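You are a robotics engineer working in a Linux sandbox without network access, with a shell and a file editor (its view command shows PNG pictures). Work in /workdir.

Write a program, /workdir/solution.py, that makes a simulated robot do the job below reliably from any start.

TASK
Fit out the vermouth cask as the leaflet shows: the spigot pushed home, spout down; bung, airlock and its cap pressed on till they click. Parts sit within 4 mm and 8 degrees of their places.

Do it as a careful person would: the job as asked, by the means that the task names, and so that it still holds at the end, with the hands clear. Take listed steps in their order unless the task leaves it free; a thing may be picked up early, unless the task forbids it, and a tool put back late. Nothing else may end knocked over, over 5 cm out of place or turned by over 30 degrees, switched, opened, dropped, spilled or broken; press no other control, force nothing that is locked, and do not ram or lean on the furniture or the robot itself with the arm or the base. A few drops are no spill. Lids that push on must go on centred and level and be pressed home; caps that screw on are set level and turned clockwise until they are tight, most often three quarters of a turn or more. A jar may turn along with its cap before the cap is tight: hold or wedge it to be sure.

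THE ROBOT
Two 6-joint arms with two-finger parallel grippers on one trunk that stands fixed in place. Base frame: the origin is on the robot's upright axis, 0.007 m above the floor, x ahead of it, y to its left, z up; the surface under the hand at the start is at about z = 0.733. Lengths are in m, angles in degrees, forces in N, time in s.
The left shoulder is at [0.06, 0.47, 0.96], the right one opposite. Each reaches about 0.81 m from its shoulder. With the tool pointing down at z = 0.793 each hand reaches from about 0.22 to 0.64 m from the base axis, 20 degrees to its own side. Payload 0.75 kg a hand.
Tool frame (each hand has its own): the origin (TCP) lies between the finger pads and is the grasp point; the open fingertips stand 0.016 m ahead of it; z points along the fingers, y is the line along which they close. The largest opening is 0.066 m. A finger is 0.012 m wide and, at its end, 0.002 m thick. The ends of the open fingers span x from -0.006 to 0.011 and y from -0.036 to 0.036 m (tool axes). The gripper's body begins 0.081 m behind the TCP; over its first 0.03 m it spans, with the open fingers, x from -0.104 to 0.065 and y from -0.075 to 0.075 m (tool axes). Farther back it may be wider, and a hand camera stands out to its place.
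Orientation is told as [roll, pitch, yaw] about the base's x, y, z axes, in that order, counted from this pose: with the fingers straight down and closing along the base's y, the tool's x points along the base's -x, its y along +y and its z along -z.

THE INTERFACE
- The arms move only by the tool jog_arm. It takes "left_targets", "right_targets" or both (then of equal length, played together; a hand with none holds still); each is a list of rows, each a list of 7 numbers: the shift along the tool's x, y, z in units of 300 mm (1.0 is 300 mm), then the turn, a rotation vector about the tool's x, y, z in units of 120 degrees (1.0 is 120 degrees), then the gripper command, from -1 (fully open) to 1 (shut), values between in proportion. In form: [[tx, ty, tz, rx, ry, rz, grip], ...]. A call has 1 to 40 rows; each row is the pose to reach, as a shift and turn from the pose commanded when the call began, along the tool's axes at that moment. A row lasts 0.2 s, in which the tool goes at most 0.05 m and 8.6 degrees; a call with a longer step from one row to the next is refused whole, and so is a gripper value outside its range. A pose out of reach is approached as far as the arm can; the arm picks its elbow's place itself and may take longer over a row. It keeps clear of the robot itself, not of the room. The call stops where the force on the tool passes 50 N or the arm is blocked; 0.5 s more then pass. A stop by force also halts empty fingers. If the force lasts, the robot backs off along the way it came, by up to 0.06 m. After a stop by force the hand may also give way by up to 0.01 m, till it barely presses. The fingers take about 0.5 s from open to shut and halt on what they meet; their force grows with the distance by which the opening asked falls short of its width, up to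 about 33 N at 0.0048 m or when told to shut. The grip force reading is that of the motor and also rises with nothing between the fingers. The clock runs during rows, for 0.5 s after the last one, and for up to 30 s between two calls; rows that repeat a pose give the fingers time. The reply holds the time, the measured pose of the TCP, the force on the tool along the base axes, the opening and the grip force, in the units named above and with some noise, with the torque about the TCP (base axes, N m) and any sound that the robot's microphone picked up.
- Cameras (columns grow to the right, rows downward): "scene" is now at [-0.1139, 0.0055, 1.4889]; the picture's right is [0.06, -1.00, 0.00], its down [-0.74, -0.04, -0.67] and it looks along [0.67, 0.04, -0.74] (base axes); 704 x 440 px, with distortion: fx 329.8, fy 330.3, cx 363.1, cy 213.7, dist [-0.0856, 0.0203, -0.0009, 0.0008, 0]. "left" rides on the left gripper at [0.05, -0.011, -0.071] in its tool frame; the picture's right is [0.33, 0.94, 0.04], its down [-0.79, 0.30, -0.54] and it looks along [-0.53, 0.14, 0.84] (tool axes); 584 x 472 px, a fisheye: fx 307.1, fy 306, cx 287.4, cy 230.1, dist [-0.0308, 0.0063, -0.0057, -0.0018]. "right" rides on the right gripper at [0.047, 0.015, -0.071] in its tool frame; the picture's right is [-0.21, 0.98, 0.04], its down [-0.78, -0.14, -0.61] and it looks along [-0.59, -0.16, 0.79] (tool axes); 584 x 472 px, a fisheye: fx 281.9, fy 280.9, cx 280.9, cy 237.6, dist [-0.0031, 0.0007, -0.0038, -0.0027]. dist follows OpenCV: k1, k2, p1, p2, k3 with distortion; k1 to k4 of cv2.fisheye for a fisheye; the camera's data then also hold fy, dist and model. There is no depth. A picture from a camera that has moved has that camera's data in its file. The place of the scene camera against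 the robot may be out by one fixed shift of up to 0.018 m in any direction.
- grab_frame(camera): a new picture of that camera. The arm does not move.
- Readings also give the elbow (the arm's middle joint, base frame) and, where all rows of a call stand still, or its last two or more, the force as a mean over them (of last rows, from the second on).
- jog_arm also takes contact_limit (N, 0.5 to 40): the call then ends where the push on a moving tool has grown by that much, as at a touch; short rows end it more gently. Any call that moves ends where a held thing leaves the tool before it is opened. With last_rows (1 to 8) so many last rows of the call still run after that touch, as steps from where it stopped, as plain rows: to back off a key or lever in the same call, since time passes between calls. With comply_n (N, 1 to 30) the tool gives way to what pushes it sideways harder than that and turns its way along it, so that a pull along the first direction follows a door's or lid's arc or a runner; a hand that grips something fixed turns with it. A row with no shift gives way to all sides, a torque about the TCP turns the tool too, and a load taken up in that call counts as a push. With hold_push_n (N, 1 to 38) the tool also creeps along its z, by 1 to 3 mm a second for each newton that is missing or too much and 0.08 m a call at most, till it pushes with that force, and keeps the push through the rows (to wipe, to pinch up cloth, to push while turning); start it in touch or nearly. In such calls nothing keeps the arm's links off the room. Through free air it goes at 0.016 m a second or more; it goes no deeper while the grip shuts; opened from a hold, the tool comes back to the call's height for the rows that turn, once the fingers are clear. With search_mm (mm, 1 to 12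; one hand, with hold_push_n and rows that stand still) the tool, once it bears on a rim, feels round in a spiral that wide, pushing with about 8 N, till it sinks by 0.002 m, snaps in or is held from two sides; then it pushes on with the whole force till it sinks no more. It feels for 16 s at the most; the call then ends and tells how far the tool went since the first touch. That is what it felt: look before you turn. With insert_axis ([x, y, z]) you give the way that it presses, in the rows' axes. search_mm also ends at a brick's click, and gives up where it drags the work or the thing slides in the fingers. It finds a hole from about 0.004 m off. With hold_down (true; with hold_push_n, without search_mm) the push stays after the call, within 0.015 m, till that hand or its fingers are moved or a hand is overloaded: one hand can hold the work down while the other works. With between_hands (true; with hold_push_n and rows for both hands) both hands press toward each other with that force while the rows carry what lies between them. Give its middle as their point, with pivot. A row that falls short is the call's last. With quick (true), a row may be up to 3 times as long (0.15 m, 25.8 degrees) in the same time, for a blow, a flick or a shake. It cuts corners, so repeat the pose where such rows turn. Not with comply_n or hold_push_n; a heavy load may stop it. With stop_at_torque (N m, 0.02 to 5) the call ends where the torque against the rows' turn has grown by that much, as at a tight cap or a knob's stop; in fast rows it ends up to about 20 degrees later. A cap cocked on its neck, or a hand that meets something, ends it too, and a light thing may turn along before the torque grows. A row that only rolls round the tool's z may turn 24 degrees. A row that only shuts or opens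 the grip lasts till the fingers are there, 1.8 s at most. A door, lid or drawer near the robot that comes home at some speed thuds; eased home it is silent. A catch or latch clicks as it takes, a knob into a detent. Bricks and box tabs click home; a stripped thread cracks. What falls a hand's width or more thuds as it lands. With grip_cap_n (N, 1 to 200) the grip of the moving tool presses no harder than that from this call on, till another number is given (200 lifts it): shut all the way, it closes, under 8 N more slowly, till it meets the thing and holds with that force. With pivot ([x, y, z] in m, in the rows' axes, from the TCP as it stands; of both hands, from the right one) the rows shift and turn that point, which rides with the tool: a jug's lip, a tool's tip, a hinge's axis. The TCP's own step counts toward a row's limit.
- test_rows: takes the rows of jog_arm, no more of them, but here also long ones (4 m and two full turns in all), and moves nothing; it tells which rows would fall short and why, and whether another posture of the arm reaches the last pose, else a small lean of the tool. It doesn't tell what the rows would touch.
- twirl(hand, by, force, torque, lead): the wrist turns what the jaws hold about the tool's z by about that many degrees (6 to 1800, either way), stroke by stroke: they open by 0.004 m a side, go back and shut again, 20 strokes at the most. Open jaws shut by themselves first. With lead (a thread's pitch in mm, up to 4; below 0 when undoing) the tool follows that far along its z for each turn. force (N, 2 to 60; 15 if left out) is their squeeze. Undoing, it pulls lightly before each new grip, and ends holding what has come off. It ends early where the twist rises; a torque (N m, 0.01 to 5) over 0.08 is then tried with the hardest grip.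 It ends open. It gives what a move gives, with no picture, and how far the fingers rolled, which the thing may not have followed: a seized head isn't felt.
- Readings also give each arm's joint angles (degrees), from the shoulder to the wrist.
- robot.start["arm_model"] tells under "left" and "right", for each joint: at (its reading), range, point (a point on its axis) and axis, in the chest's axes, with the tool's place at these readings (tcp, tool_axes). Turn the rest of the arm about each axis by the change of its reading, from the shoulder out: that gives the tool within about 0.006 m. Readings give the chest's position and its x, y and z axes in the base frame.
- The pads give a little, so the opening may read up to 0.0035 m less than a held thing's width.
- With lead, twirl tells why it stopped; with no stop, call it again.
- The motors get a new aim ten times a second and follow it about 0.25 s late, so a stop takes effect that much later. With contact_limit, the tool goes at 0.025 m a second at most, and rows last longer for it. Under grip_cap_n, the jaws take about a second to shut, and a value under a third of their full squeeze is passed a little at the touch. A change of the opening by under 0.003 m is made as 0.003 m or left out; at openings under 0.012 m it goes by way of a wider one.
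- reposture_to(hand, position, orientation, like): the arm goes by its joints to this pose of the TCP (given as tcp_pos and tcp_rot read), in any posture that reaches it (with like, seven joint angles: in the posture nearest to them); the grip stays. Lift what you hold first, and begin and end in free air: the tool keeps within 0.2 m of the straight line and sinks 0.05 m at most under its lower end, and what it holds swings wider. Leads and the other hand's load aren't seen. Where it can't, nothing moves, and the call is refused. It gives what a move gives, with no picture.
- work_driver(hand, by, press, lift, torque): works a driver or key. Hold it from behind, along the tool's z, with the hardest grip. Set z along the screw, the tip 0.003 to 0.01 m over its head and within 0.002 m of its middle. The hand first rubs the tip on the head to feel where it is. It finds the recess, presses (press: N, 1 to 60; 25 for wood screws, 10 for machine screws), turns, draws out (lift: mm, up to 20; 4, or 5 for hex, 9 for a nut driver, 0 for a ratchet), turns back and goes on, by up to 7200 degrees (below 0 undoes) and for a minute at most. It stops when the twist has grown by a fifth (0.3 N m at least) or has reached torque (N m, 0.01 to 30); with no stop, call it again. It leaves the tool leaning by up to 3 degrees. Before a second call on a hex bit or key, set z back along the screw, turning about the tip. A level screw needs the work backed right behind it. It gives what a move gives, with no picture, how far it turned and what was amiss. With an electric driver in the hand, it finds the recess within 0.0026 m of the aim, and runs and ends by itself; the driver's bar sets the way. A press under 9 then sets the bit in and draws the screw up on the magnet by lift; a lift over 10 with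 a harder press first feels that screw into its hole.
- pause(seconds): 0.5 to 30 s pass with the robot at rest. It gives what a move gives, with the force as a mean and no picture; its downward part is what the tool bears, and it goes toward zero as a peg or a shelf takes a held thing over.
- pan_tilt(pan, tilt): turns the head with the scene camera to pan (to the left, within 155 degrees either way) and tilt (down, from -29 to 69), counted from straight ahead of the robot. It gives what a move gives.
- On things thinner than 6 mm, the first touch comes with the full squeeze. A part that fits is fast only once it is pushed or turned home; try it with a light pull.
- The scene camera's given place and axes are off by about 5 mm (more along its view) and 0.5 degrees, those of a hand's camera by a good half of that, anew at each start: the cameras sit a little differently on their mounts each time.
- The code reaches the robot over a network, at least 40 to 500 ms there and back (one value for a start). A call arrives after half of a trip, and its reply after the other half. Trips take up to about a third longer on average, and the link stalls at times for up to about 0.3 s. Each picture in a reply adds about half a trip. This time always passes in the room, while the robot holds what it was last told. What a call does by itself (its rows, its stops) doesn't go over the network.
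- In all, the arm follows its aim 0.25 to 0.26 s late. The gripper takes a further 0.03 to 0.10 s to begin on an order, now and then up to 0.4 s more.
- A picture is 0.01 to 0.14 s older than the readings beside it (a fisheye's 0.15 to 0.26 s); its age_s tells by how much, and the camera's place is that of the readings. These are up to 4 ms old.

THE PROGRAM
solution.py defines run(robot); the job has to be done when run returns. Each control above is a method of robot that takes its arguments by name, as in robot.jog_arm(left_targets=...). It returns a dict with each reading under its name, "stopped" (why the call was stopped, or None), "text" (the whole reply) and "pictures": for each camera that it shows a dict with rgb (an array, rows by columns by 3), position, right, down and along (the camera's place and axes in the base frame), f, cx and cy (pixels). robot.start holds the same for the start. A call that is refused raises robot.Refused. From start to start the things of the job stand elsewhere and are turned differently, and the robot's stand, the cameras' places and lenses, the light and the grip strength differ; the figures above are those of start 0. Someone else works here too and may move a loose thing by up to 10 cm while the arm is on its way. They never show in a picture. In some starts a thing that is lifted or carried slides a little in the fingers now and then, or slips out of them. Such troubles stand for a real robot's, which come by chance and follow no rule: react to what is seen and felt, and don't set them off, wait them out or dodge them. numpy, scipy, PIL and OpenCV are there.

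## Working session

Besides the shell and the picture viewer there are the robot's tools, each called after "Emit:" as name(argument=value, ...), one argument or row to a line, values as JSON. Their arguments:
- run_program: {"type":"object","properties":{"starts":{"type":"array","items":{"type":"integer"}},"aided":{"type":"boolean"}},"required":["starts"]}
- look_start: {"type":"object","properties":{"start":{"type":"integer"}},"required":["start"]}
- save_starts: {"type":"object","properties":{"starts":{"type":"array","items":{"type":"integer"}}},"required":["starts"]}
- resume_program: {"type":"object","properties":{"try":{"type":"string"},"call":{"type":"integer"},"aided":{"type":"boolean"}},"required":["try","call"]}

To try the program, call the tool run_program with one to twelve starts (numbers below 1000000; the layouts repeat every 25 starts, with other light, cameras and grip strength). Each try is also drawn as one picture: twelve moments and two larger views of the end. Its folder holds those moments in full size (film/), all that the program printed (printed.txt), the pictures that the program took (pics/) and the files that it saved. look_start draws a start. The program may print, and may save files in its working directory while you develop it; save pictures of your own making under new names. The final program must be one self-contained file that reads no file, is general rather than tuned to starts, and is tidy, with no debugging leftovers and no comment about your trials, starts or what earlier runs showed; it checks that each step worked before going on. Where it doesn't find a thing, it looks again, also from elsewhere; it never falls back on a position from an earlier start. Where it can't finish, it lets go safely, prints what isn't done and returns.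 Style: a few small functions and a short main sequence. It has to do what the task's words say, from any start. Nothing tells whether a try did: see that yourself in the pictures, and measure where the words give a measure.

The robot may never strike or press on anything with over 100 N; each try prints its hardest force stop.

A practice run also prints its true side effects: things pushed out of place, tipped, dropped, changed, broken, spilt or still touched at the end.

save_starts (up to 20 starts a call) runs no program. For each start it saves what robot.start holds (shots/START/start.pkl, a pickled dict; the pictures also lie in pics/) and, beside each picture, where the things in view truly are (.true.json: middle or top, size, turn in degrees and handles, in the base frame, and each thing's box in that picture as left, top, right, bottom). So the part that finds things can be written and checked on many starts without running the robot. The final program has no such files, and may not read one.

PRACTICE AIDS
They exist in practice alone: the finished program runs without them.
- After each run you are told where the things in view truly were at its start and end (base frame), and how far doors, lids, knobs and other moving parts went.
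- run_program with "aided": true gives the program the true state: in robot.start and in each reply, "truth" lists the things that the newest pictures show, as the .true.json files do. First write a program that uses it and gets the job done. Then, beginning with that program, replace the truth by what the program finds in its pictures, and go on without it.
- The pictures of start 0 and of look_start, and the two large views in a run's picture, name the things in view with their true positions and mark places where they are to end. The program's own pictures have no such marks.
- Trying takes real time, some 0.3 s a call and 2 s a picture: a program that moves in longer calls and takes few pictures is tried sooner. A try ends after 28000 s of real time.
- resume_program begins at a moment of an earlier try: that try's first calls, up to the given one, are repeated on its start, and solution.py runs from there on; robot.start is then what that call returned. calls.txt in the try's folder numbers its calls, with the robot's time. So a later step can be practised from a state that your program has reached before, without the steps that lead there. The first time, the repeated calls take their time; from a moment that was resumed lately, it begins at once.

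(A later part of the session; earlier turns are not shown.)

```bash
cd /workdir && cat src/60*.py src/70*.py
```

```text
# ---------------------------------------------------------------------------- planning

FINGER_BALLS = np.concatenate([np.linspace(tip, base, 9) for tip, base in [
    ((-.5, 1, 15.5, 1), (-17, 10, -33, 7)), ((6, 1, 15.5, 1), (21, 10, -33, 7)), ((2.5, 1, 15.5, 1), (2, 17, -35, 13))]]
    + [box((-9, 14), [16], (-45, -62), [15])])
HAND_BALLS = np.r_[FINGER_BALLS, FINGER_BALLS * [1, -1, 1, 1],
                   box((-8, 6), range(-60, 61, 15), [-86], [15]), box((-19, 17), (-72, 72), (-94, -77), [4]),
                   box([-96], (-10, 10), [-107], [16]), box([-77], (-10, 10), [-116], [16]),
                   [(-52, 0, -123, 15), (-20, 3, -115, 24), (0, 3, -115, 24), (0, 0, -150, 36), (0, 0, -180, 30), (0, 0, -200, 32)]]
JAW_TRAVEL = np.outer(np.sign(HAND_BALLS[:, 1]) * (HAND_BALLS[:, 2] > -70), Y / 2)
FOREARM_BALLS = box([0], [0], range(0, 300, 30), [34])
AZIMUTHS, PITCHES = np.arange(0, 360, 15) * DEG, np.arange(-130, 131, 10) * DEG
BACK_OFF, LIFT, PLAY = 45, 35, 16
PINCH = np.array([2.7, 0, 10.5])


def hand_balls(widths):
    return HAND_BALLS[:, :3] + np.multiply.outer(np.minimum(widths, OPEN), JAW_TRAVEL)


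def clearance(arm, joints, widths, things, load=np.zeros((0, 3))):
    """For each posture, the least gap between the things and the hand, its camera, its load or the forearm."""
    frames = chain(arm.base, joints)
    centres = np.concatenate([apply(frames[5], hand_balls(widths)), apply(frames[5], [apply(arm.mount, -11 * Z), *load]),
                              apply(frames[2], FOREARM_BALLS[:, :3])], -2)
    radii = np.r_[HAND_BALLS[:, 3], 14, np.zeros(len(load)), FOREARM_BALLS[:, 3]]
    return np.min([(thing.distance(centres, 70) - radii).min(-1) for thing in things], axis=0)


def rate(arm, tools, widths, things):
    """Cost and postures of short runs of tool poses (stations x runs), with the jaws' widths."""
    options = arm.postures(np.array(tools))
    margins = np.minimum(options - JOINT_RANGE[0], JOINT_RANGE[1] - options)
    strain = np.exp(-np.abs(margins) / (8 * DEG)).sum(3) + 2 * np.exp(-(options[..., 4] / (14 * DEG)) ** 2)
    swing = np.abs(np.diff(options, axis=1)).max((1, 3), initial=0)
    costs = np.where((margins > 0).all((1, 3)) & (swing < 1), strain.max(1) + swing ** 2, np.inf)
    postures = np.where((costs[0] <= costs[1])[:, None], *np.nan_to_num(options))
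    costs = costs.min(0)
    for joints, width in zip(postures, np.broadcast_to(widths, postures.shape[:2])):
        fine = np.isfinite(costs)
        if fine.any():
            gaps = clearance(arm, joints[fine], width[fine], things)
            costs[fine] += np.where(gaps > .5, 2.5 / (np.abs(gaps) + .5), np.inf)
    return costs, postures


def arch(arm, ends, shifts):
    """A smooth way between two postures, drawn towards the places that lie so far off their own."""
    options = np.nan_to_num(arm.postures(pose(shifts) @ arm.tool_at(ends)) - ends)
    pulls = np.clip(ends + options[norm(options, axis=2).argmin(0), [0, 1]].clip(-1, 1), *JOINT_RANGE)
    knots = np.array([ends[0], *pulls.repeat(2, 0), ends[1]])[:, None]
    share = np.linspace(0, 1, int(np.abs(np.diff(knots, axis=0)).sum(0).max() / (5 * DEG)) + 5)[:, None]
    while len(knots) > 1:
        knots = knots[:-1] + np.diff(knots, axis=0) * (share - .1 * np.sin(2 * np.pi * share))
    return knots[0]


def route(arm, goal, things):
    """A clear way through joint space: straight if it can be, else arched as little as needed."""
    ends = np.array([arm.joints, goal])
    load = apply(arm.grasp, arm.load.shape.corners[::3] * arm.load.scale) if arm.load else []
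    room = clearance(arm, ends, arm.width, things, load)
    for ample, height in product((18, 10, 5), np.linspace(0, 350, 150)):
        path = arch(arm, ends, height * DICE.normal(Z, .4, (2, 3)))
        dense = ndimage.zoom(path, (2.5, 1), order=1, mode='nearest')
        places = arm.tool_at(dense)[:, :3, 3]
        needed = np.minimum(ample, (room - 3 + .1 * norm(places[:, None] - places[[0, -1]], axis=2)).min(1))
        if (clearance(arm, dense, arm.width, things, load) > needed).all():
            return path[1:]
    raise Setback(f'no clear way for the {arm.side} arm')


def grasps(thing, turn=0, lean=0, shallow=0):
    """Tool poses in a part's frame that pinch it across its axis, with their widths and costs.

    The fingers hide a thin hold from the camera, unless the hand leans that way."""
    ways = [(azimuth + turn * (thing.shape.turns != 2), height, width, pitch + lean)
            for azimuth in AZIMUTHS[::6 if thing.shape.turns == 2 else 1]
            for (height, width), pitch in product(np.multiply(PARTS[thing.name].holds, thing.scale), PITCHES)]
    azimuths, heights, widths, pitches = np.transpose(ways)
    pinches = pose(np.outer(heights, Z)) @ spin(Z, azimuths) @ spin(Y, pitches) @ FINGERS_DOWN
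    tools, pads = pinches @ pose(-PINCH - shallow * Z), pinches @ pose(np.outer(widths, Y / 2))
    gaps = (thing.distance(apply(thing.pose @ tools, hand_balls(widths))) - HAND_BALLS[:, 3]).min(1)
    possible = (gaps > -.5) & (thing.distance((thing.pose @ pads)[:, :3, 3]) < 1.5)
    return tools, widths, np.where(possible, (widths < 12) * np.exp(.3 + pitches / (25 * DEG)) + shallow / 4, np.inf)


@dataclass
class Stop:
    """Ways for one arm to hold a part at one place; indexing picks one of them."""
    arm: Arm
    place: np.ndarray
    cost: np.ndarray
    tool: np.ndarray        # in the part's frame
    width: np.ndarray
    backed_off: np.ndarray  # the posture with the open hand clear of the part
    lifted: np.ndarray      # the posture with the part clear of the place

    def __getitem__(self, index):
        return Stop(self.arm, self.place, *(ways[index] for ways in list(vars(self).values())[2:]))


def rate_stop(arm, thing, family, places, things, pressed=False):
    """Rate the grasps on a part that is taken or left at the first of the places, and moved by the others."""
    tools, widths, costs = family
    held = np.array(places)[:, None] @ tools
    tilt = np.arccos(np.clip(-held[..., 2, 2].max(0), -1, 1))
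    fine, postures = np.isfinite(costs) & (tilt < 95 * DEG), np.zeros((len(places) + 3, len(tools), 6))
    costs = np.where(fine, costs + tilt ** 2 + np.maximum(0, -held[0, :, 2, 0]), np.inf)
    approach = [held[0, fine] @ pose(-back * Z) for back in (BACK_OFF, BACK_OFF / 2, 0)]
    jaws = [widths[fine] + PLAY] * 3 + [widths[fine]] * len(places)
    extra, postures[:, fine] = rate(arm, [*approach, *held[:, fine]], jaws, things)
    costs[fine] += extra + pressed * np.exp((58 - postures[2, fine, 2] / DEG) / 12)
    count = len(tools) // min(thing.shape.turns, len(AZIMUTHS))
    best = costs.reshape(-1, count).argmin(0) * count + np.arange(count)
    return Stop(arm, places[0], costs, tools, widths, postures[0], postures[-1])[best]


def lifting(place, way=LIFT * Z):
    return pose(np.outer([0, .5, 1], way)) @ place


def ease_of_taking(scene, thing, tries=30):
    """The least cost of taking a loose part, and the grasps for it; in a tight spot, odd ones are tried too."""
    options, places = [], lifting(thing.pose)
    while len(options) < tries and all(cost > 6 for cost, _ in options):
        family = grasps(thing, *DICE.uniform(0, [15 * DEG, 10 * DEG, 6]) * bool(options))
        options.append((min(rate_stop(arm, thing, family, places, scene.around(thing)).cost.min() for arm in scene.arms), family))
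    return min(options, key=lambda option: option[0])


def table_places(scene, thing):
    """For each of a part's stances, its usual one first, poses in which it could be set down."""
    for stance in sorted(stances(thing), key=lambda stance: round(abs(stance[2, 2] - PARTS[thing.name].stands))):
        yaws = [0] if thing.shape.turns == ROUND and abs(stance[2, 2]) > .99 else AZIMUTHS[::4]
        yield [pose(spot, yaw * Z) @ stance for spot, yaw in product(scene.free_spots(thing), yaws)]


def plan_carry(scene, thing):
    """Start and end of the first leg on the easiest way to the seat, and whether that leg gets there.

    A part that is not round may go in askew, to be turned afterwards."""
    part, family, seat = PARTS[thing.name], ease_of_taking(scene, thing)[1], scene.seat(thing)
    nodes, tolls = [], []

    def add(places, toll, pressed=False):
        nodes.append([rate_stop(arm, thing, family, places, scene.around(thing), pressed) for arm in scene.arms])
        tolls.append(toll)

    add(lifting(thing.pose), 0)
    rolls = [0] if thing.shape.turns == ROUND else np.arange(-90, 91, 15) * DEG
    for roll in rolls:
        add(lifting(seat @ spin(Z, roll), (part.depth + 15) * seat[:3, 2]), 2 * bool(roll) + 2 * abs(roll), part.snaps)
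    for places in [[], *table_places(scene, thing)]:
        for place in places:
            add(lifting(place), 4)
        costs = np.array([np.r_[left.cost, right.cost] for left, right in nodes])
        legs = np.array([(costs + row).min(1) + tolls for row in costs])
        totals, previous = sparse.csgraph.dijkstra(legs, indices=0, return_predecessors=True)
        goal = end = 1 + totals[1:1 + len(rolls)].argmin()
        if totals[goal] < (np.inf if places else 11):
            while previous[end]:
                end = previous[end]
            return *easiest(zip(nodes[0], nodes[end]))[1:], end == goal
    raise Setback(f'no hand can take the {thing.name} to its seat')


def easiest(legs):
    """Cost, start and end of the easiest of some legs, each a pair of stops, with its best grasp."""
    options = [(np.inf, None, None)]
    for start, end in legs:
        grasp = (start.cost + end.cost).argmin()
        options.append((start.cost[grasp] + end.cost[grasp], start[grasp], end[grasp]))
    return min(options, key=lambda option: option[0])


def plan_aside(scene, thing, later):
    """Start and end of a leg to a place on the table that is in the open now and in the later scene."""
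    family, things = ease_of_taking(scene, thing)[1], scene.around(thing)
    starts = [rate_stop(arm, thing, family, lifting(thing.pose), things) for arm in scene.arms]
    cost, *leg = easiest((start, rate_stop(start.arm, thing, family, lifting(place), things + later.around(thing)))
                         for start, place in product(starts, next(table_places(later, thing))))
    if cost == np.inf:
        raise Setback(f'no hand can set the {thing.name} aside')
    return leg


def plan_shift(scene, thing, place):
    """Start and end of a leg that slides or turns a part towards a place, as far as one grasp allows."""
    things, family, way = scene.around(thing), grasps(thing), glide(thing.pose, nearest_alike(place, thing), 40)
    for count in range(len(way), 0, -1):
        places = [thing.pose, *way[:count]]
        cost, *leg = easiest((rate_stop(arm, thing, family, places, things, PARTS[thing.name].snaps),
                              rate_stop(arm, thing, family, places[::-1], things)) for arm in scene.arms)
        if cost < (25 if count > 1 else np.inf):
            return leg
    raise Setback(f'no hand can shift the {thing.name}')


# --------------------------------------------------------------------------- the scene

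VIEWPOINTS = np.array([  # for the left hand: place, lean about x and y, and yaw; the right hand mirrors them
    (240, 300, 1060, 0, 15, -20), (220, 60, 1030, 0, 0, 0), (250, 120, 1050, -20, 15, 70), (420, 120, 1080, -10, 0, 50),
    (520, 260, 1080, 0, 0, -75), (500, 420, 1080, 15, -15, -150), (360, 500, 1080, -15, -25, -100),
    (280, 500, 1070, 25, 15, -10)])
PARKED = (260, 420, 1070, 0, 0, 0)
SOUGHT = {'block': (BLOCK, 'wood'), 'rest': (REST, 'dark'), **{name: (part.shape, part.colour) for name, part in PARTS.items()}}
SEEN = .27
LIMITS = np.array([4.5, 4, 8 * DEG, 7 * DEG])


class Scene:
    """The arms, where everything is, and which parts are fitted."""

    def __init__(self, robot):
        self.arms = [Arm(robot, 'left'), Arm(robot, 'right')]
        self.things, self.fitted, self.snapped, self.corrected = {}, set(), set(), []
        self.table_top = self.cask_place = None

    def around(self, thing=None):
        return [PLATFORM] + [other for other in self.things.values() or [UNSEEN] if other is not thing]

    def imagine(self, names, drawn_out=0):
        """The scene as it would be with these parts fitted and the cask so far in front of its place."""
        other = copy(self)
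        other.things = {**self.things, 'cask': replace(self.things['cask'], pose=self.cask_place @ pose(-drawn_out * X))}
        for name in names:
            other.things[name] = replace(self.things[name], pose=other.seat(self.things[name]))
        return other

    def seat(self, thing):
        part = PARTS[thing.name]
        return self.things[part.host].pose @ pose(part.seat[:3, 3] * (thing.scale - 1)) @ part.seat

    def misfit(self, thing):
        """How far a part is from home: sideways, outward, in tilt and in roll."""
        off = twist(inv(nearest_alike(self.seat(thing), thing)) @ thing.pose)
        return np.array([norm(off[:2]), off[2], norm(off[3:5]), abs(off[5])])

    def in_seat(self, thing):
        return (np.abs(self.misfit(thing)) < [6, PARTS[thing.name].depth * thing.scale - 2, 15 * DEG, np.inf]).all()

    def is_home(self, thing):
        """Half of the limits is aimed for; a part gets more of them once it is fitted, or as it is corrected."""
        share = min(.9, .5 + .06 * self.corrected.count(thing) + .3 * (thing in self.fitted))
        return thing in self.snapped if PARTS[thing.name].snaps else (np.abs(self.misfit(thing)) < share * LIMITS).all()

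    def undone(self):
        return [name for name in PARTS if name not in self.things or not self.is_home(self.things[name])]

    def free_spots(self, thing):
        """Roomy places on the table, spread over the area where things stood."""
        spots = PLAN[::5, ::5].reshape(-1, 3) + self.things['table'].pose[:3, 3]
        spots = spots[(spots[:, :2] @ self.table_top[:, :2].T + self.table_top[:, 2]).max(1) < -thing.shape.radius]
        room = np.min([other.distance(spots + height * Z, 100) for other in self.around(thing) if other.name != 'table'
                       for height in (5, 50)], axis=0)
        while room.max() > thing.shape.radius + 10:
            yield spots[room.argmax()]
            room[norm(spots - spots[room.argmax()], axis=1) < 70] = 0

    def room_for_cask(self, drawn_out):
        cask = self.imagine([], drawn_out).things['cask']
        others = [thing for thing in self.things.values() if thing.name in SOUGHT and thing not in self.fitted]
        return cask.place(BOARD)[:, 0].min() > 180 and all(cask.distance(other.place(other.shape.inside)).min() > 6 for other in others)

    def hover(self, arm, viewpoint):
        x, y, z, roll, pitch, yaw = viewpoint * np.tile([1, arm.sign], 3)
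        tool = pose((x, y, z), (roll * DEG, pitch * DEG, 0)) @ spin(Z, yaw * DEG) @ FINGERS_DOWN
        if norm((tool - arm.tool)[:3, 3]) > 20:
            for posture in arm.postures(pose(np.outer(range(0, 100, 20), Z)) @ tool)[0]:
                if posture[2] > JOINT_RANGE[0, 2] and clearance(arm, posture[None], OPEN, self.around())[0] > 15:
                    return arm.follow(route(arm, posture, self.around()))

    def travel(self, arm, posture):
        self.hover(self.arms[arm is self.arms[0]], PARKED)
        arm.follow(route(arm, posture, self.around(arm.load)))

    def survey(self, scatter):
        """Pictures from all over the table; with scatter, from fresh places."""
        views = []
        for arm, other in (self.arms, self.arms[::-1]):
            self.hover(other, PARKED)
            for viewpoint in VIEWPOINTS:
                self.hover(arm, viewpoint + scatter * DICE.uniform(-1, 1, 6) * [15, 30, 0, 5, 5, 15])
                if arm.grip < OPEN:
                    arm.set_grip(OPEN)
                views.append(arm.look())
        return views

    def take_stock(self, scatter=True):
        """Look over the table and find everything that is not fitted yet."""
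        views = self.survey(scatter)
        if self.things:
            self.move_cask(find_cask(views).pose)
            self.watch_cask(views)
        else:
            self.get_bearings(views)
        cask = self.things['cask']
        known = [PLATFORM, cask, self.things['leaflet'], *self.fitted]
        chart = Chart(views, cask.pose[2, 3], known)
        for name, (shape, colour) in SOUGHT.items():
            thing = self.things.get(name) or Thing(name, shape, np.eye(4), cask.scale)
            if thing not in known:
                met, place = search(thing, best_views(thing, views, known), known, (2, 2, 1, 1, 1, 6))
                if met < 1.7 * SEEN:
                    met, place = unless_clearly((met, place), find(thing, colour, chart, views, known))
                if met > SEEN:
                    self.things[name], thing.pose = thing, place
                    chart.erase(thing)
                    known.append(thing)
                elif name in PARTS:
                    raise Setback(f'the {name} was not found')
        if self.table_top is None:
            corners = np.concatenate([thing.place(thing.shape.corners) for thing in known[1:]])
            self.table_top = ConvexHull(corners[corners[:, 2] < cask.pose[2, 3] + 20, :2]).equations

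    def get_bearings(self, views):
        """Calibrate the arms, and find the cask, the table under it and the leaflet."""
        calibrate(self.arms, views, np.geomspace(.08, .006, 10))
        spots = calibrate(self.arms, views, np.geomspace(.01, .003, 6))
        cask = find_cask(views)
        leaflet = find_leaflet(spots, views, cask)
        calibrate(self.arms, views, np.geomspace(.006, .003, 4), [cask, leaflet])
        self.things = {'cask': cask, 'leaflet': leaflet, 'table': Thing('table', TABLE, pose(cask.pose[2, 3] * Z))}
        self.cask_place = cask.pose

    def move_cask(self, place):
        cask = self.things['cask']
        riders = {thing for thing in self.things.values() if thing.name in PARTS and self.in_seat(thing)}
        riders -= {arm.load for arm in self.arms}
        for thing in (*riders, cask):
            thing.pose = place @ inv(cask.pose) @ thing.pose

    def watch_cask(self, views):
        met, place = search(self.things['cask'], views, self.around(), (3, 3, 1, .2, .2, 1), tries=6)
        if met < .45:
            raise Setback('the cask is not where it was')
        self.move_cask(place)

    def watch(self, view, thing):
        """Bring the pose of a part up to date, in the hand, in its seat or on the table."""
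        sight, pinch = ([view], self.around()), view.tool @ pose(PINCH)
        if thing is view.arm.load:
            met, place = unless_clearly(search(thing, *sight, (.7, .7, .7, 1, 1, 1), pinch, 3),
                                        search(thing, *sight, (4, .7, 4, 1, 8, 1), pinch, 16))
        elif self.in_seat(thing):
            met, place = search(thing, *sight, (1, 1, 2, 1.5, 1.5, 15), thing.pose, 16)
            off = twist(inv(self.seat(thing)) @ place)
            sunk = replace(thing, pose=self.seat(thing) @ nudge(off * [.5, .5, 0, 0, 0, 1]))
            met, place = unless_clearly(search(sunk, *sight, (1, 1, .3, .7, .7, 3), sunk.pose, 6), (met * (off[2] > -2), place))
        else:
            met, place = search_lying(thing, *sight, self.things['table'].pose[2, 3], (6, 6, 1, 1.5, 1.5, 8))
        if met < SEEN:
            self.fitted.discard(thing)
            raise Setback(f'the {thing.name} is not where it should be')
        thing.pose = place
        if thing is view.arm.load:
            view.arm.grasp = inv(view.arm.tool) @ place
```

```bash
cd /workdir && cat src/80*.py; cat dev/tail.py dev/build.sh dev/l.sh dev/w.py dev/ed.py
```

```text
# ----------------------------------------------------------------------------- handling

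def inspect(scene, arm, thing):
    """Look at a part at the cask, and at what it sits on unless that is fast."""
    view = arm.look()
    scene.watch_cask([view])
    if thing.name == 'handle':
        scene.watch(view, scene.things['spigot'])
    scene.watch(view, thing)


def visit(scene, thing, stop):
    """Bring the open hand up to a part, and look at it from there."""
    stop.arm.set_grip(stop.width + PLAY)
    scene.travel(stop.arm, stop.backed_off)
    if scene.in_seat(thing):
        inspect(scene, stop.arm, thing)
    else:
        scene.watch(stop.arm.look(), thing)


def take(thing, stop):
    arm = stop.arm
    arm.line(thing.pose @ stop.tool @ pose(-25 * Z))
    arm.settle(thing.pose @ stop.tool)
    arm.set_grip(0)
    if not -8 < arm.width - stop.width < 4 or arm.width < 3:
        let_go(arm)
        raise Setback(f'the {arm.side} hand missed the {thing.name}')
    arm.load, arm.grasp, arm.heard_click = thing, inv(arm.tool) @ thing.pose, False


def let_go(arm):
    arm.load = None
    arm.set_grip(arm.width + 4.5)
    arm.set_grip(arm.width + PLAY - 3)
    arm.line(arm.tool @ pose(-BACK_OFF * Z), 8)


def hold_at(arm, place):
    """The tool pose that brings the arm's load to a place."""
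    return nearest_alike(place, arm.load) @ inv(arm.grasp)


def set_down(scene, thing, stop):
    arm = stop.arm
    scene.travel(arm, stop.lifted)
    with suppress(Setback):
        scene.watch(arm.look(), thing)
    arm.settle(hold_at(arm, pose(5 * Z) @ stop.place))
    arm.line(hold_at(arm, pose(-1 * Z) @ stop.place), 2)
    let_go(arm)
    scene.watch(arm.look(), thing)


def insert(scene, thing, stop):
    """Line a held part up with its seat by sight, ease it in and take it home."""
    arm, mouth, roll = stop.arm, PARTS[thing.name].depth * thing.scale, inv(scene.seat(thing)) @ stop.place
    scene.travel(arm, stop.lifted)
    inspect(scene, arm, thing)
    for aside in 1.5 * np.array([0 * X, 0 * X, X, Y, -X, -Y]):
        arm.line(hold_at(arm, scene.seat(thing) @ roll @ pose(aside + (mouth + 7) * Z)), 5)
        inspect(scene, arm, thing)
        arm.settle(hold_at(arm, scene.seat(thing) @ roll @ pose(aside + (mouth + 3) * Z)))
        arm.line(hold_at(arm, scene.seat(thing) @ roll @ pose(aside + max(mouth - 7, 1) * Z)), 2)
        inspect(scene, arm, thing)
        if scene.in_seat(thing):
            return push_home(scene, arm, scene.seat(thing) @ roll)
    raise Setback(f'the {thing.name} does not go in')


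def press(scene, arm, direction):
    """Bear on the load harder and harder until it clicks."""
    with suppress(Setback):
        for force in range(6, 45, 6):
            if not arm.heard_click and scene.misfit(arm.load)[1] > -5:
                arm.push(force * direction, arm.grasp[:3, 3])
        arm.push(0 * direction)


def push_home(scene, arm, place):
    """Slide the load to its place, press it on if it is of that kind, let go and check it."""
    thing = arm.load
    if PARTS[thing.name].snaps:
        arm.line(hold_at(arm, place), 3)
        press(scene, arm, -place[:3, 2])
    else:
        arm.line(hold_at(arm, place @ pose(place[2, 2] * Z)), 3)
        arm.settle(hold_at(arm, place @ pose(place[2, 2] * Z)))
    let_go(arm)
    if arm.heard_click and PARTS[thing.name].snaps:
        scene.snapped.add(thing)
    inspect(scene, arm, thing)
    if thing in scene.snapped:
        thing.pose = scene.seat(thing)


def carry(scene, thing, start, end, to_seat=False):
    """Take a part to its seat or to a place on the table; if that fails, put it back."""
    arm = start.arm
    visit(scene, thing, start)
    take(thing, start)
    try:
        arm.line(pose(LIFT * Z) @ arm.tool)
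        (insert if to_seat else set_down)(scene, thing, end)
    except Setback:
        if arm.load and arm.width > start.width / 2 and not scene.in_seat(thing):
            arm.reset_aim()
            set_down(scene, thing, start)
        raise


def correct(scene, thing):
    """Set right a part that is in its seat but not home. The loose handle comes out before the spigot is touched."""
    handle = scene.things['handle']
    if thing.name == 'spigot' and scene.in_seat(handle):
        return carry(scene, handle, *plan_aside(scene, handle, scene))
    start, end = plan_shift(scene, thing, scene.seat(thing))
    aim = inv(scene.seat(thing)) @ end.place
    visit(scene, thing, start)
    if not scene.is_home(thing):
        scene.corrected.append(thing)
        take(thing, start)
        scene.watch(start.arm.look(), thing)
        push_home(scene, start.arm, scene.seat(thing) @ aim)


def slide_cask(scene, drawn_out):
    """By the cup in its ring, slide the cask to so far in front of its place."""
    cup, place = scene.things['cup'], scene.imagine(['cup'], drawn_out).things['cup'].pose
    if norm((place - cup.pose)[:3, 3]) > 12:
        hindmost = scene.imagine([])
        start, end = plan_shift(hindmost, cup, place)
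        visit(scene, cup, start)
        take(cup, start)
        shift = pose((end.place - cup.pose)[:3, 3] * [1, 1, 0])
        start.arm.line(shift @ pose(-.5 * Z) @ start.arm.tool, 3)
        scene.things['cask'].pose = shift @ scene.things['cask'].pose
        inspect(scene, start.arm, cup)
        push_home(scene, start.arm, scene.seat(cup))


# ----------------------------------------------------------------------------- the job

def fit_parts(scene, names):
    """Work on the first of these parts that is not home, until all are."""
    for _ in range(30):
        waiting = [scene.things[name] for name in scene.undone() if name in names]
        if not waiting:
            return
        thing = waiting[0]
        if scene.in_seat(thing):
            correct(scene, thing)
        else:
            carry(scene, thing, *plan_carry(scene, thing))
        if scene.is_home(thing):
            scene.fitted.add(thing)
    raise Setback('the parts do not stay home')


def bring_out(scene):
    """Move parts into the open that the fitted cask would hem in; if need be, draw it forward meanwhile."""
    for count, name in enumerate(PARTS):
        thing, later = scene.things[name], scene.imagine(list(PARTS)[:count])
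        cost = ease_of_taking(later, thing)[0] if count else 0
        if cost > 6:
            costs = {way: ease_of_taking(scene.imagine(['cup'], way), thing, 3)[0] + 2 * bool(way) + way / 20
                     for way in range(0, 91, 15) if not way or scene.room_for_cask(way)}
            if min(costs.values()) < cost - 1:
                slide_cask(scene, min(costs, key=costs.get))
                carry(scene, thing, *plan_aside(scene, thing, later))
    slide_cask(scene, 0)


def assemble(scene):
    handle = scene.things['handle']
    fit_parts(scene, ['cup'])
    if not scene.in_seat(scene.things['spigot']):
        bring_out(scene)
    fit_parts(scene, PARTS)
    visit(scene, handle, plan_shift(scene, handle, handle.pose)[0])
    fit_parts(scene, PARTS)


def clear_hands(scene):
    for arm in scene.arms:
        with suppress(Setback):
            holding, arm.load = arm.load and arm.width > 3, None
            arm.reset_aim()
            if holding:
                let_go(arm)
            scene.hover(arm, PARKED)


def run(robot):
    scene = Scene(robot)
    for attempt in range(8):
        try:
            scene.take_stock(scatter=attempt > 0)
            assemble(scene)
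            break
        except Setback as reason:
            print('Looking again, because', reason)
        finally:
            clear_hands(scene)
    print('Not fitted: ' + ', '.join(scene.undone()) if scene.undone() else 'All parts are fitted.')


# ---- dev recorder
import pickle as _pk, time as _tm, traceback as _tb, os as _os
np.set_printoptions(precision=1,suppress=True,linewidth=220)
_LOG=open('log.txt','w',1);_ST={'n':0,'pic':0,'t':0,'ims':[],'rec':[],'sum':[]};_D=np.repeat([1,DEG],3)
def _log(*a): print('[%d %.0fs]'%(_ST['n'],_ST['t']),*a,file=_LOG)
class _Rec:
    def __init__(s,r): s.r=r;s.start=r.start;s.Refused=r.Refused
    def __getattr__(s,k):
        def f(**kw):
            _ST['n']+=1
            try: r=getattr(s.r,k)(**kw)
            except s.Refused as e: _log('REFUSED',k,e);raise
            _ST['t']=r.get('t',_ST['t']);ex=[l for l in r['text'].split('\n') if not l.startswith(('left','right','chest','head','t:','stops so far'))]
            if k=='grab_frame':
                _ST['pic']+=1
                for p in r['pictures'].values(): p['no']=_ST['pic'];p['truth']=r.get('truth')
            else:
                _ST['reply']=r
                if ex: _log('   TEXT',k,ex)
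            return r
        return f
def _crop(view,t,screens,label,n=240):
    c=t.middle;half=t.shape.radius*1.35;z=unit(c-view.eye);x=unit(np.cross(z,Z+1e-3*X));y=np.cross(z,x);g=np.linspace(-half,half,n)
    im=cv2.remap(view.picture['rgb'],view.project(c+g[None,:,None]*x+g[:,None,None]*y).astype(np.float32),None,cv2.INTER_LINEAR)[...,::-1]
    im=(255*(im/255.)**.75).astype(np.uint8).copy();P,_=t.outline(view.eye);P=P[view.sees(P,[s for s in screens if s.name!=t.name])]
    r=P-view.eye;r=r[r@z>0];r=r/(r@z)[:,None]*norm(c-view.eye)
    for u,v in (np.c_[r@x,r@y]+half)/(2*half)*(n-1):
        if 0<=u<n-1 and 0<=v<n-1: im[int(v):int(v)+2,int(u):int(u)+2]=(0,255,0)
    cv2.putText(im,label,(2,14),0,.45,(0,0,0),3);cv2.putText(im,label,(2,14),0,.45,(255,255,255),1)
    _os.makedirs('w',exist_ok=True);cv2.imwrite('w/%03d_%s.jpg'%(len(_ST['rec'])-1,t.name),im)
def _snap(S): return dict(things={k:(t.pose.copy(),t.scale) for k,t in S.things.items()},fitted=[t.name for t in S.fitted],snapped=[t.name for t in S.snapped],top=S.table_top,cask_place=S.cask_place,call=_ST['n'],
    arms=[{k:(v.copy() if isinstance(v,np.ndarray) else v.name if isinstance(v,Thing) else v) for k,v in vars(a).items() if k!='robot'} for a in S.arms])
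def _vw(v): return dict(side=v.arm.side,reading=v.reading,width=v.width,pic={k:x for k,x in v.picture.items() if k!='rgb'})
def _keep(S,kind,views,name=None):
    _ST['rec'].append(None)
    with open('rec.pkl','ab') as f: _pk.dump(dict(_snap(S),kind=kind,name=name,views=[_vw(v) for v in views]),f)
def _wrap(owner,name):
    def deco(g):
        f=owner[name] if isinstance(owner,dict) else getattr(owner,name)
        w=lambda *a,**k:g(f,*a,**k)
        owner.__setitem__(name,w) if isinstance(owner,dict) else setattr(owner,name,w)
    return deco
@_wrap(globals(),'search')
def _(f,*a,**k): m=f(*a,**k);_ST.setdefault('mets',[]).append(round(float(m[0]),2));return m
@_wrap(Scene,'watch')
def _(f,S,view,t,*a,**k):
    _keep(S,'watch',[view],t.name);P=t.pose.copy();_ST['mets']=[];mode='hand' if t is view.arm.load else 'seat' if S.in_seat(t) else 'table';ax=view.tool@pose(PINCH) if mode=='hand' else P
    try: return f(S,view,t,*a,**k)
    finally:
        _log('  watch#%d'%(len(_ST['rec'])-1),t.name,mode,_ST['mets'],twist(inv(ax)@t.pose@inv(P)@ax)/_D,*(['misfit',twist(inv(nearest_alike(S.seat(t),t))@t.pose)/_D] if S.misfit(t)[0]<15 else []))
        _crop(view,t,S.around(),'%d %s %s'%(len(_ST['rec'])-1,mode,_ST['mets']))
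@_wrap(Scene,'watch_cask')
def _(f,S,views):
    c=S.things['cask'];P=c.pose.copy();_ST['mets']=[]
    try: return f(S,views)
    finally: _log('  cask',_ST['mets'],twist(inv(P)@c.pose)/_D)
@_wrap(Scene,'survey')
def _(f,S,*a,**k): V=f(S,*a,**k);_keep(S,'survey',V);_log('survey#%d'%(len(_ST['rec'])-1));return V
@_wrap(Scene,'take_stock')
def _(f,S,*a,**k):
    _ST['S']=S;old={n:t.middle for n,t in S.things.items()};f(S,*a,**k);_keep(S,'stock',[])
    _log('STOCK#%d'%(len(_ST['rec'])-1),*['%s %s z%.2f;'%(n,t.middle.round(),t.pose[2,2]) for n,t in S.things.items() if n not in old or norm(old[n]-t.middle)>3],'missing',[n for n in SOUGHT if n not in S.things])
def _stop(s): T=s.place@s.tool;return '%s cost %.1f tilt %.0f h %.0f w %.1f at %s q %s'%(s.arm.side,s.cost,np.arccos(-T[2,2]*.99999)/DEG,apply(s.tool,PINCH)[2],s.width,s.place[:3,3].round(),(s.lifted/DEG).round())
for _n in('visit','insert','set_down'):
    @_wrap(globals(),_n)
    def _(f,S,t,s,*a,n=_n):
        _keep(S,n,[],t.name);_log(n.upper()+'#%d'%(len(_ST['rec'])-1),t.name,_stop(s));_ST['sum'].append({'visit':t.name[:3]+s.arm.side[0].upper(),'insert':'>','set_down':'_'}[n]);r=f(S,t,s,*a)
        return r
@_wrap(globals(),'take')
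def _(f,t,s): f(t,s);_log('  width %.1f'%s.arm.width)
def _force(a): r=_ST['reply'];return np.array(r.get(a.side+'_mean force',r[a.side+'_ft_force']))
@_wrap(Arm,'push')
def _(f,a,force,*k):
    f(a,force,*k);S=_ST['S'];t=a.load;_log('  push %.0f'%norm(force),'F',_force(a),*([twist(inv(nearest_alike(S.seat(t),t))@t.pose)/_D] if t else []),'w %.1f'%a.width)
@_wrap(Arm,'play')
def _(f,a,aims):
    r=dict(side=a.side,aim0=a.aim.copy(),q0=a.reading.copy(),aims=np.array(aims),off=a.offset.copy(),heading=a.heading.copy(),goal=getattr(a,'goal',None),load=a.load and a.load.name,by=[x.name for x in _tb.extract_stack()[-14:-1] if x.name not in('_','<lambda>')])
    try: f(a,aims)
    finally:
        with open('plays.pkl','ab') as g: _pk.dump(dict(r,q=a.reading.copy(),F=_force(a),call=_ST['n']),g)
@_wrap(Arm,'settle')
def _(f,a,tool,*k):
    n=_ST['n'];f(a,tool,*k);_log('  settle',_ST['n']-n,twist(inv(tool)@a.tool)/_D,'F',_force(a))
def _sb(s,*a): Exception.__init__(s,*a);_log('SETBACK',*a,[x.name for x in _tb.extract_stack()[-12:-1] if x.name not in('_','<lambda>')]);_ST['sum'].append('!')
Setback.__init__=_sb
@_wrap(globals(),'run')
def _(f,robot):
    t0=_tm.time()
    try: f(_Rec(robot))
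    except Exception: _log(_tb.format_exc());print(_tb.format_exc()[-600:])
    S=_ST.get('S');_keep(S,'end',[]);_log('END',' '.join(_ST['sum']),'fitted',len(S.fitted));print(' '.join(_ST['sum']),'| fitted',len(S.fitted),'| real %.0f cpu %.0f'%(_tm.time()-t0,_tm.process_time()))
#!/bin/bash
# build.sh [dev]
cd /workdir; cat src/*.py > solution.py
[ "$1" = dev ] && cat dev/tail.py $2 >> solution.py
python3 -m py_compile solution.py && wc -l solution.py; rm -rf __pycache__
#!/bin/bash
# l.sh run from_call to_call [grep -v pattern]
f=$(ls /workdir/runs/${1/_/_start}/log.txt)
awk -v a=$2 -v b=$3 '/^\[/{n=substr($1,2)+0; if(n>=a&&n<=b){$2="";$1=n;print}}' $f | grep -v "${4:-zzzz}" | sed 's/  */ /g; s/\[ /[/g; s/ \]/]/g; s/-0\. /0 /g; s/\([0-9]\)\.\([] ]\)/\1\2/g; s/\([[ -]\)0\./\1./g' | cut -c1-${W:-170}
# w.py run first last [cols]: montage of watch crops
import sys,glob,cv2
from plot import grid
d=glob.glob('/workdir/runs/'+sys.argv[1].replace('_','_start'))[0];a,b=map(int,sys.argv[2:4])
grid([cv2.imread(f) for f in sorted(glob.glob(d+'/w/*.jpg')) if a<=int(f.split('/')[-1][:3])<=b and (len(sys.argv)<5 or sys.argv[4] in f)],6)
def sub(f,a,b):
    import glob
    f=glob.glob('/workdir/src/%s*'%f)[0] if len(f)<4 else f
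    s=open(f).read();assert s.count(a)==1,(f,a,s.count(a));open(f,'w').write(s.replace(a,b))
```

```bash
cd /workdir && cat dev/x.py dev/mock.py; ls runs | tail -20
```

```text
# dev helpers on top of src/*.py
import os;os.environ["OPENBLAS_NUM_THREADS"]="1"
import glob,pickle,sys,os,time
for _f in sorted(glob.glob('/workdir/src/*.py')): exec(compile(open(_f).read(),_f,'exec'))
np.set_printoptions(precision=1,suppress=True,linewidth=200)
LAY=pickle.load(open('/workdir/dev/layouts.pkl','rb'))
def lay_k(n):
    T=LAY[n%25]['truth'];return sum(T['vermouth cask']['size'])*1e3/(278+144+196)
def lay_cask(t,k):
    return pose([t['centre'][0]*1e3,t['centre'][1]*1e3,t['foot_top_z'][0]*1e3],(t['yaw']+90)*DEG*Z)@pose(46*k*X)
def lay_arms(robot,n):
    A=[Arm(robot,s) for s in('left','right')];L=LAY[n%25]
    for a,x in zip(A,(L['x'][:12],L['x'][36:48])):
        a.errors=np.array([np.zeros(6),x[:6],np.r_[x[6:9]*1e3,x[9:]]])
    return A
def extra(r): return [l for l in r['text'].split('\n') if not l.startswith(('left','right','chest','head','t:'))]

from plot import grid,panel
def old_views(d,calibrated=True):
    V=pickle.load(open('/workdir/'+d+'/V.pkl','rb'));A={};out=[]
    for v in V:
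        s=v['side']
        if s not in A:
            a=A[s]=Arm.__new__(Arm);a.side=s;a.sign=1 if s=='left' else -1;a.shoulder=np.array([60,470*a.sign,960.]);x=(v['x'][:12] if s=='left' else v['x'][36:48])*calibrated
            a.errors=np.array([np.zeros(6),x[:6],np.r_[x[6:9]*1e3,x[9:]]]);a.stated_mount=v['M'].copy();a.stated_mount[:3,3]*=1e3;a.held=None;a.grip=66
        a=A[s];a.reading=v['q'];a.width=v['w']*1e3;w=View(a,v['pic']);w.tag=v['tag'];w.truth={t['name']:t for t in v['truth'] or []};w.other=v.get('other');out.append(w)
    return out
def crop(view,c,half,n=300,things=(),screens=(),gamma=.75,dots=True):
    z=unit(c-view.eye);x=unit(np.cross(z,Z+1e-3*X));y=np.cross(z,x);g=np.linspace(-half,half,n)
    im=cv2.remap(view.picture['rgb'],view.project(c+g[None,:,None]*x+g[:,None,None]*y).astype(np.float32),None,cv2.INTER_CUBIC)[...,::-1]
    im=(255*(im/255.)**gamma).astype(np.uint8).copy()
    for t in things:
        P,_=t.outline(view.eye)
        if t.name!='finger': P=P[view.sees(P,[s for s in screens if s.name!=t.name])]
        r=P-view.eye;r=r[r@z>0];r=r/(r@z)[:,None]*norm(c-view.eye)
        for u,v in (np.c_[r@x,r@y]+half)/(2*half)*(n-1):
            if 0<=u<n-1 and 0<=v<n-1: im[int(v):int(v)+2,int(u):int(u)+2]=(0,255,0)
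    return im
NAMES={'vermouth cask':'cask','wooden spigot':'spigot','spigot handle':'handle','copper drip cup':'cup','airlock float':'float','bored bung':'bung','airlock body':'airlock','airlock cap':'cap','fittings block':'block','tap rest':'rest','leaflet':'leaflet'}
def shape_of(n): return globals()[n.upper()]
def lay_world(n):
    E,k,P=pickle.load(open('/workdir/dev/truths.pkl','rb'))[n%25];T={m:Thing(m,shape_of(m),p,k) for m,p in P.items() if m!='leaflet'}
    a,b,c=np.array(LAY[n%25]['truth']['leaflet']['size'])*1e3
    T['leaflet']=Thing('leaflet',Shape(np.r_[box((-a/2,a/2),(-b/2,b/2),(0,8)),box((-a/2,a/2),(b/2-45,b/2),[c])]),P['leaflet'])
    T['table']=Thing('table',Shape(box((0,1e3),(-1e3,1e3),(-50,0))),pose(T['cask'].pose[2,3]*Z));T['platform']=PLATFORM
    return E,T
def lay_views(n):
    V=old_views(LAY[n]['dir']);E,T=lay_world(n);V[0].arm.errors,V[8].arm.errors=E
    for v in V:v.locate()
    return V,T
def cal_err(V,E,z=745):
    """per arm: rms/max shift (mm) of table points between the present calibration and E, after a common rigid fit"""
    P=np.stack(np.meshgrid(np.arange(200,660,50.),np.arange(-400,500,50.),[z]),-1).reshape(-1,3);A=[];B=[];S=[]
    for v in V:
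        C=v.camera_for(E[v.arm.side=='right']);p=P[v.sees(P)&(norm(P-v.eye,axis=1)<550)];r=apply(inv(C),p)@v.camera[:3,:3].T;d=v.eye+r-p;u=unit(r);M=np.eye(3)-u[:,:,None]*u[:,None]
        A.append(M@np.concatenate([np.tile(np.eye(3),(len(p),1,1)),skew(p)],2));B.append(M@d[...,None]);S+=[v.arm.side]*len(p)
    A=np.concatenate(A).reshape(-1,6);B=np.concatenate(B).ravel();e=norm((B-A@np.linalg.lstsq(A,B)[0]).reshape(-1,3),axis=1);S=np.array(S)
    return np.array([[np.sqrt((e[S==s]**2).mean()),e[S==s].max()] for s in('left','right')]).ravel()
def lay_scene(n):
    st=pickle.load(open('/workdir/dev/stage2.pkl','rb'));s3=pickle.load(open('/workdir/dev/stage3.pkl','rb'));V=old_views(LAY[n]['dir'],False)[:16];S=Scene.__new__(Scene);S.arms=[V[0].arm,V[8].arm]
    V[0].arm.errors,V[8].arm.errors=s3[n][0]
    for v in V:v.locate();v.arm.load=None
    S.things={k:Thing(k,shape_of(k),*p) for k,p in s3[n][1].items()};S.table_top=s3[n][2];S.fitted=set();S.snapped=set();S.corrected=[];S.cask_place=S.things['cask'].pose;return S,V
class Run:
    """replay of a recorded run: Run('026_200').at(k) -> scene, views, record"""
    def __init__(s,name):
        s.d=glob.glob('/workdir/runs/'+name.replace('_start','_').replace('_','_start'))[0];s.rec=[];s.name=s.d.split('/')[-1].replace('start','')
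        with open(s.d+'/rec.pkl','rb') as f:
            while f.peek(1): s.rec.append(pickle.load(f))
        s.pics=sorted([p for p in glob.glob(s.d+'/pics/*.png') if '/000_' not in p],key=lambda p:int(p.split('/')[-1].split('_')[0]))
    def at(s,k):
        r=s.rec[k];S=Scene.__new__(Scene);S.things={n:Thing(n,shape_of(n),p.copy(),c) for n,(p,c) in r['things'].items()};S.arms=[]
        S.fitted={S.things[n] for n in r['fitted']};S.snapped={S.things[n] for n in r['snapped']};S.corrected=[];S.cask_place=r.get('cask_place');S.table_top=r['top'];V=[]
        for d in r['arms']:
            a=Arm.__new__(Arm);vars(a).update({k:v.copy() if isinstance(v,np.ndarray) else v for k,v in d.items()});a.load=S.things.get(a.load);S.arms.append(a)
        for v in r['views']:
            a=S.arms[v['side']=='right'];keep=a.reading,a.width;a.reading,a.width=v['reading'],v['width']
            V.append(View(a,dict(v['pic'],rgb=cv2.imread(s.pics[v['pic']['no']-1])[...,::-1].copy())));a.reading,a.width=keep
            V[-1].truth={NAMES.get(t['name']):t for t in v['pic']['truth'] or []}
        return S,V,r
D6=np.repeat([1,DEG],3)
def full(view,S,names=('cask',),gamma=.7):
    im=(255*(view.picture['rgb'][...,::-1]/255.)**gamma).astype(np.uint8).copy()
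    for n in names:
        t=S.things[n] if isinstance(n,str) else n;P=t.outline(view.eye)[0];P=P[view.sees(P,[s for s in S.around() if s.name!=t.name])]
        for u,v in view.project(P): im[int(v+.5)-1:int(v+.5)+1,int(u+.5)-1:int(u+.5)+1]=(0,255,0)
    return im
# kinematic dry run of the skills on the stored layouts
from x import *
import x,traceback
from multiprocessing import Pool
def job(n,prep=None):
    S,V=lay_scene(n);log=[];cur={'t':None}
    if prep: prep(S)
    def follow(a,path):
        path=np.array(path);things=[t for t in S.around(a.load) if t is not cur['t']]
        g=clearance(a,path,a.width,things).min()
        if g<0: log.append('GAP%.0f'%g)
        if (path<JOINT_RANGE[0]-4*DEG).any() or (path>JOINT_RANGE[1]+4*DEG).any(): log.append('RANGE')
        if np.abs(np.diff(np.r_[[a.joints],path],axis=0)).max()>25*DEG: log.append('JUMP')
        a.reading=path[-1]-a.offset
        if a.load: a.load.pose=a.tool@a.grasp
    def set_grip(a,w):
        a.grip=min(w,OPEN);a.width=a.grip if w else cur['w']
    Arm.follow=follow;Arm.reset_aim=lambda a:0;Arm.set_grip=set_grip;Arm.look=lambda a:None;Scene.watch=lambda *a,**k:0;Scene.watch_cask=lambda *a:0
    def push(a,f,p=0): a.heard_click=True
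    Arm.push=push
    def take_(thing,stop):
        if cur['t'] is not thing: log.append('| '+thing.name[:3])
        cur['t']=thing;cur['w']=stop.width;T=thing.pose@stop.tool;log.append('%s%.0f/%.0f'%(stop.arm.side[0].upper(),stop.cost,np.arccos(-T[2,2]*.99999)/DEG));take0(thing,stop)
    def wrap(f,c):
        def g(scene,thing,stop):
            T=stop.place@stop.tool;log.append('%s%.0f'%(c,stop.cost)+('e%.0f'%(stop.lifted[2]/DEG) if c=='>' and PARTS[thing.name].snaps and stop.lifted[2]<55*DEG else ''));f(scene,thing,stop)
        return g
    x.take=take_;x.insert=wrap(insert0,'>');x.set_down=wrap(down0,'_')
    for a in S.arms: a.heard_click=0;a.grip=OPEN;a.reading=a.postures(pose((300,400*a.sign,1070))@FINGERS_DOWN)[0]
    t0=time.time()
    try: assemble(S)
    except Setback as e: log.append('FAIL '+str(e))
    print('%2d'%n,*log,'%.0fs'%(time.time()-t0),flush=True)
take0,insert0,down0=take,insert,set_down
if __name__=='__main__': Pool(2).map(job,[int(a) for a in sys.argv[1:]] or sorted(LAY),1)
019_start113
020_start118
021_start118
022_start118
023_start113
024_start114
025_start114
026_start200
026_start201
026_start203
026_start208
027_start200
027_start203
027_start208
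027_start212
028_start200
029_start211
029_start213
029_start221
029_start223
```

```bash
cd /workdir && dev/l.sh 029_221 110 220 "cask\|settle" | head -90
```

```text
110 watch#22 spigot seat [.7, .65] [-.3 .3 .2 -.7 .5 1.3] misfit [-1.2 .1 .4 -.9 -1.6 45.3]
113 width 17.6
114 watch#23 spigot hand [.74, .74] [-.1 -.3 -.4 -.2 -.6 -.5] misfit [-.4 .5 .4 -.4 -2.3 45.3]
121 watch#24 spigot seat [.68, .63] [.1 -.4 -.7 .1 -1.4 .3] misfit [-.9 .1 0 .1 -1.2 0]
121 VISIT#25 handle right cost 1.9 tilt 30 h 30 w 8.3 at [569 -203 742] q [30 38 87 -15 27 27]
127 watch#26 handle table [.67, .67] [-.1 1.3 -.2 0 0 .9]
133 SETBACK the right hand missed the handle ['_run_code', '<module>', 'run', 'assemble', 'fit_parts', 'carry', 'take']
179 survey#27
179 STOCK#28 missing []
179 VISIT#29 handle right cost 1.9 tilt 30 h 30 w 8.3 at [569 -204 742] q [29 37 88 -6 25 10]
183 watch#30 handle table [.68, .67] [0 .9 0 -.1 .1 2.7]
186 width 7.8
187 INSERT#31 handle right cost 2.7 tilt 30 h 30 w 8.3 at [237 173 817] q [72 52 45 11 55 -25]
190 watch#32 spigot seat [.75, .71] [.4 0 .2 .6 0 -.8] misfit [-.5 .1 .2 .8 -1.2 -.8]
190 watch#33 handle hand [.23, .48] [-7.8 -.1 -.8 1.7 9.8 -1.3] misfit [-2 .1 35.4 -11 -1.8 .4]
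192 watch#34 spigot seat [.77, .75] [.3 -.4 -.2 -.4 -.8 .8] misfit [-.3 -.3 0 .4 -2 0]
192 watch#35 handle hand [.5, .49] [-.3 .2 -.1 -.3 0 .1] misfit [1.5 -.9 24 .6 .8 .2]
197 watch#36 spigot seat [.78, .72] [-.9 .8 0 -.6 .8 4.9] misfit [-1.2 .5 0 -.2 -1.1 4.9]
197 watch#37 handle hand [.39, .49] [-.3 .1 -2 .1 13.7 .4] misfit [-.5 -6.4 19.2 -8.2 -.8 .2]
199 watch#38 spigot seat [.74, .71] [.3 -.1 .1 -.2 -.5 12.8] misfit [-.9 .4 .1 -.6 -1.6 17.7]
199 watch#39 handle hand [.36, .57] [-.9 .4 .6 -.6 -4.1 -1.5] misfit [1.8 -1.6 24.8 16.7 -.4 .9]
202 watch#40 spigot seat [.77, .67] [-.4 -.2 .1 1.3 -.5 3.1] misfit [-1.2 .1 .2 .8 -1.9 20.8]
202 watch#41 handle hand [.42, .5] [-.8 -.3 .8 .1 .1 1.1] misfit [-.1 2.3 20.6 3.7 .8 -1.5]
204 watch#42 spigot seat [.79, .74] [.1 .2 0 -.2 .6 2.8] misfit [-1.2 .3 .2 .4 -1.3 23.6]
204 watch#43 handle hand [.51, .56] [-.1 -.3 -.1 .2 .2 -.1] misfit [1 -.9 22.7 2.5 -.7 .4]
207 watch#44 spigot seat [.77, .51] [.5 .3 .3 .8 -1.5 2] misfit [-.8 .8 .5 1.5 -2.7 25.7]
207 watch#45 handle hand [.43, .57] [-.9 -.1 4 .1 2.6 -.1] misfit [1.6 3.1 19.5 .5 1 -.6]
209 watch#46 spigot seat [.75, .71] [-.5 -.4 -.1 -.5 1.4 1.4] misfit [-1.1 .3 .4 .6 -1.5 27.1]
209 watch#47 handle hand [.52, .55] [-.3 .1 0 0 -.1 0] misfit [-.5 2.5 22.8 1.4 -1.2 .5]
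215 watch#48 spigot seat [.73, .53] [.5 .1 .1 .5 -1.4 1] misfit [-.7 .6 .5 1.5 -2.7 28.1]
215 watch#49 handle hand [.48, .57] [-1 0 1.2 0 -.2 0] misfit [.5 3.3 19.3 2.1 1 -.6]
215 SETBACK the way is out of reach ['run', 'assemble', 'fit_parts', 'carry', 'insert', 'line', 'solve']
216 SET_DOWN#50 handle right cost 1.9 tilt 30 h 30 w 8.3 at [569 -204 742] q [29 37 88 -6 25 10]
219 watch#51 handle hand [.54, .56] [.3 -.2 .1 .1 .1 -0]
```

```bash
cd /workdir && dev/l.sh 029_221 395 470 "cask" | head -60
```

```text
396 watch#91 float hand [.58, .59] [-.1 0 0 0 .2 -0] misfit [-3.1 -1.4 38.9 -.1 .3 -0]
401 settle 4 [-8.6 -1.6 -2.8 0 -1.5 -.1] F [-2 -7.2 3.1]
405 watch#92 float seat [.3, .29] [2.1 1.2 -9.9 .8 -1.5 .1] misfit [-1.7 1 .1 .1 -.1 .2]
405 VISIT#93 cap left cost .7 tilt 9 h 22 w 31.9 at [427 454 740] q [2 23 112 -9 51 -48]
408 SETBACK the right arm fell short ['run', 'assemble', 'fit_parts', 'carry', 'visit', 'travel', 'hover', 'follow']
451 survey#94
451 STOCK#95 handle [236 171 835] z1.00; airlock [388 178 971] z1.00; float [390 178 990] z1.00; missing []
451 VISIT#96 cap left cost .7 tilt 9 h 22 w 31.9 at [428 455 740] q [2 22 114 -11 48 -62]
455 watch#97 cap table [.68, .71] [.4 -.2 2.3 -.7 -1.2 .1]
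457 settle 1 [.5 .7 -.1 .2 -.1 -.3] F [1.7 1.4 6.3]
458 width 28.8
459 INSERT#98 cap left cost 1.3 tilt 10 h 22 w 31.9 at [388 178 997] q [-46 11 79 7 84 132]
462 TEXT jog_arm ['heard: thud', 'stopped in row 21 (left hand): the held thing left the tool; the commanded pose is now the measured one']
462 SETBACK stopped in row 21 (left hand): the held thing left the tool; the commanded pose is now the measured one ['assemble', 'fit_parts', 'carry', 'insert', 'travel',
463 TEXT reposture_to ['heard: thud']
```

```bash
cd /workdir/dev && python3 w.py 029_221 26 49
```

```text
(no output)
```

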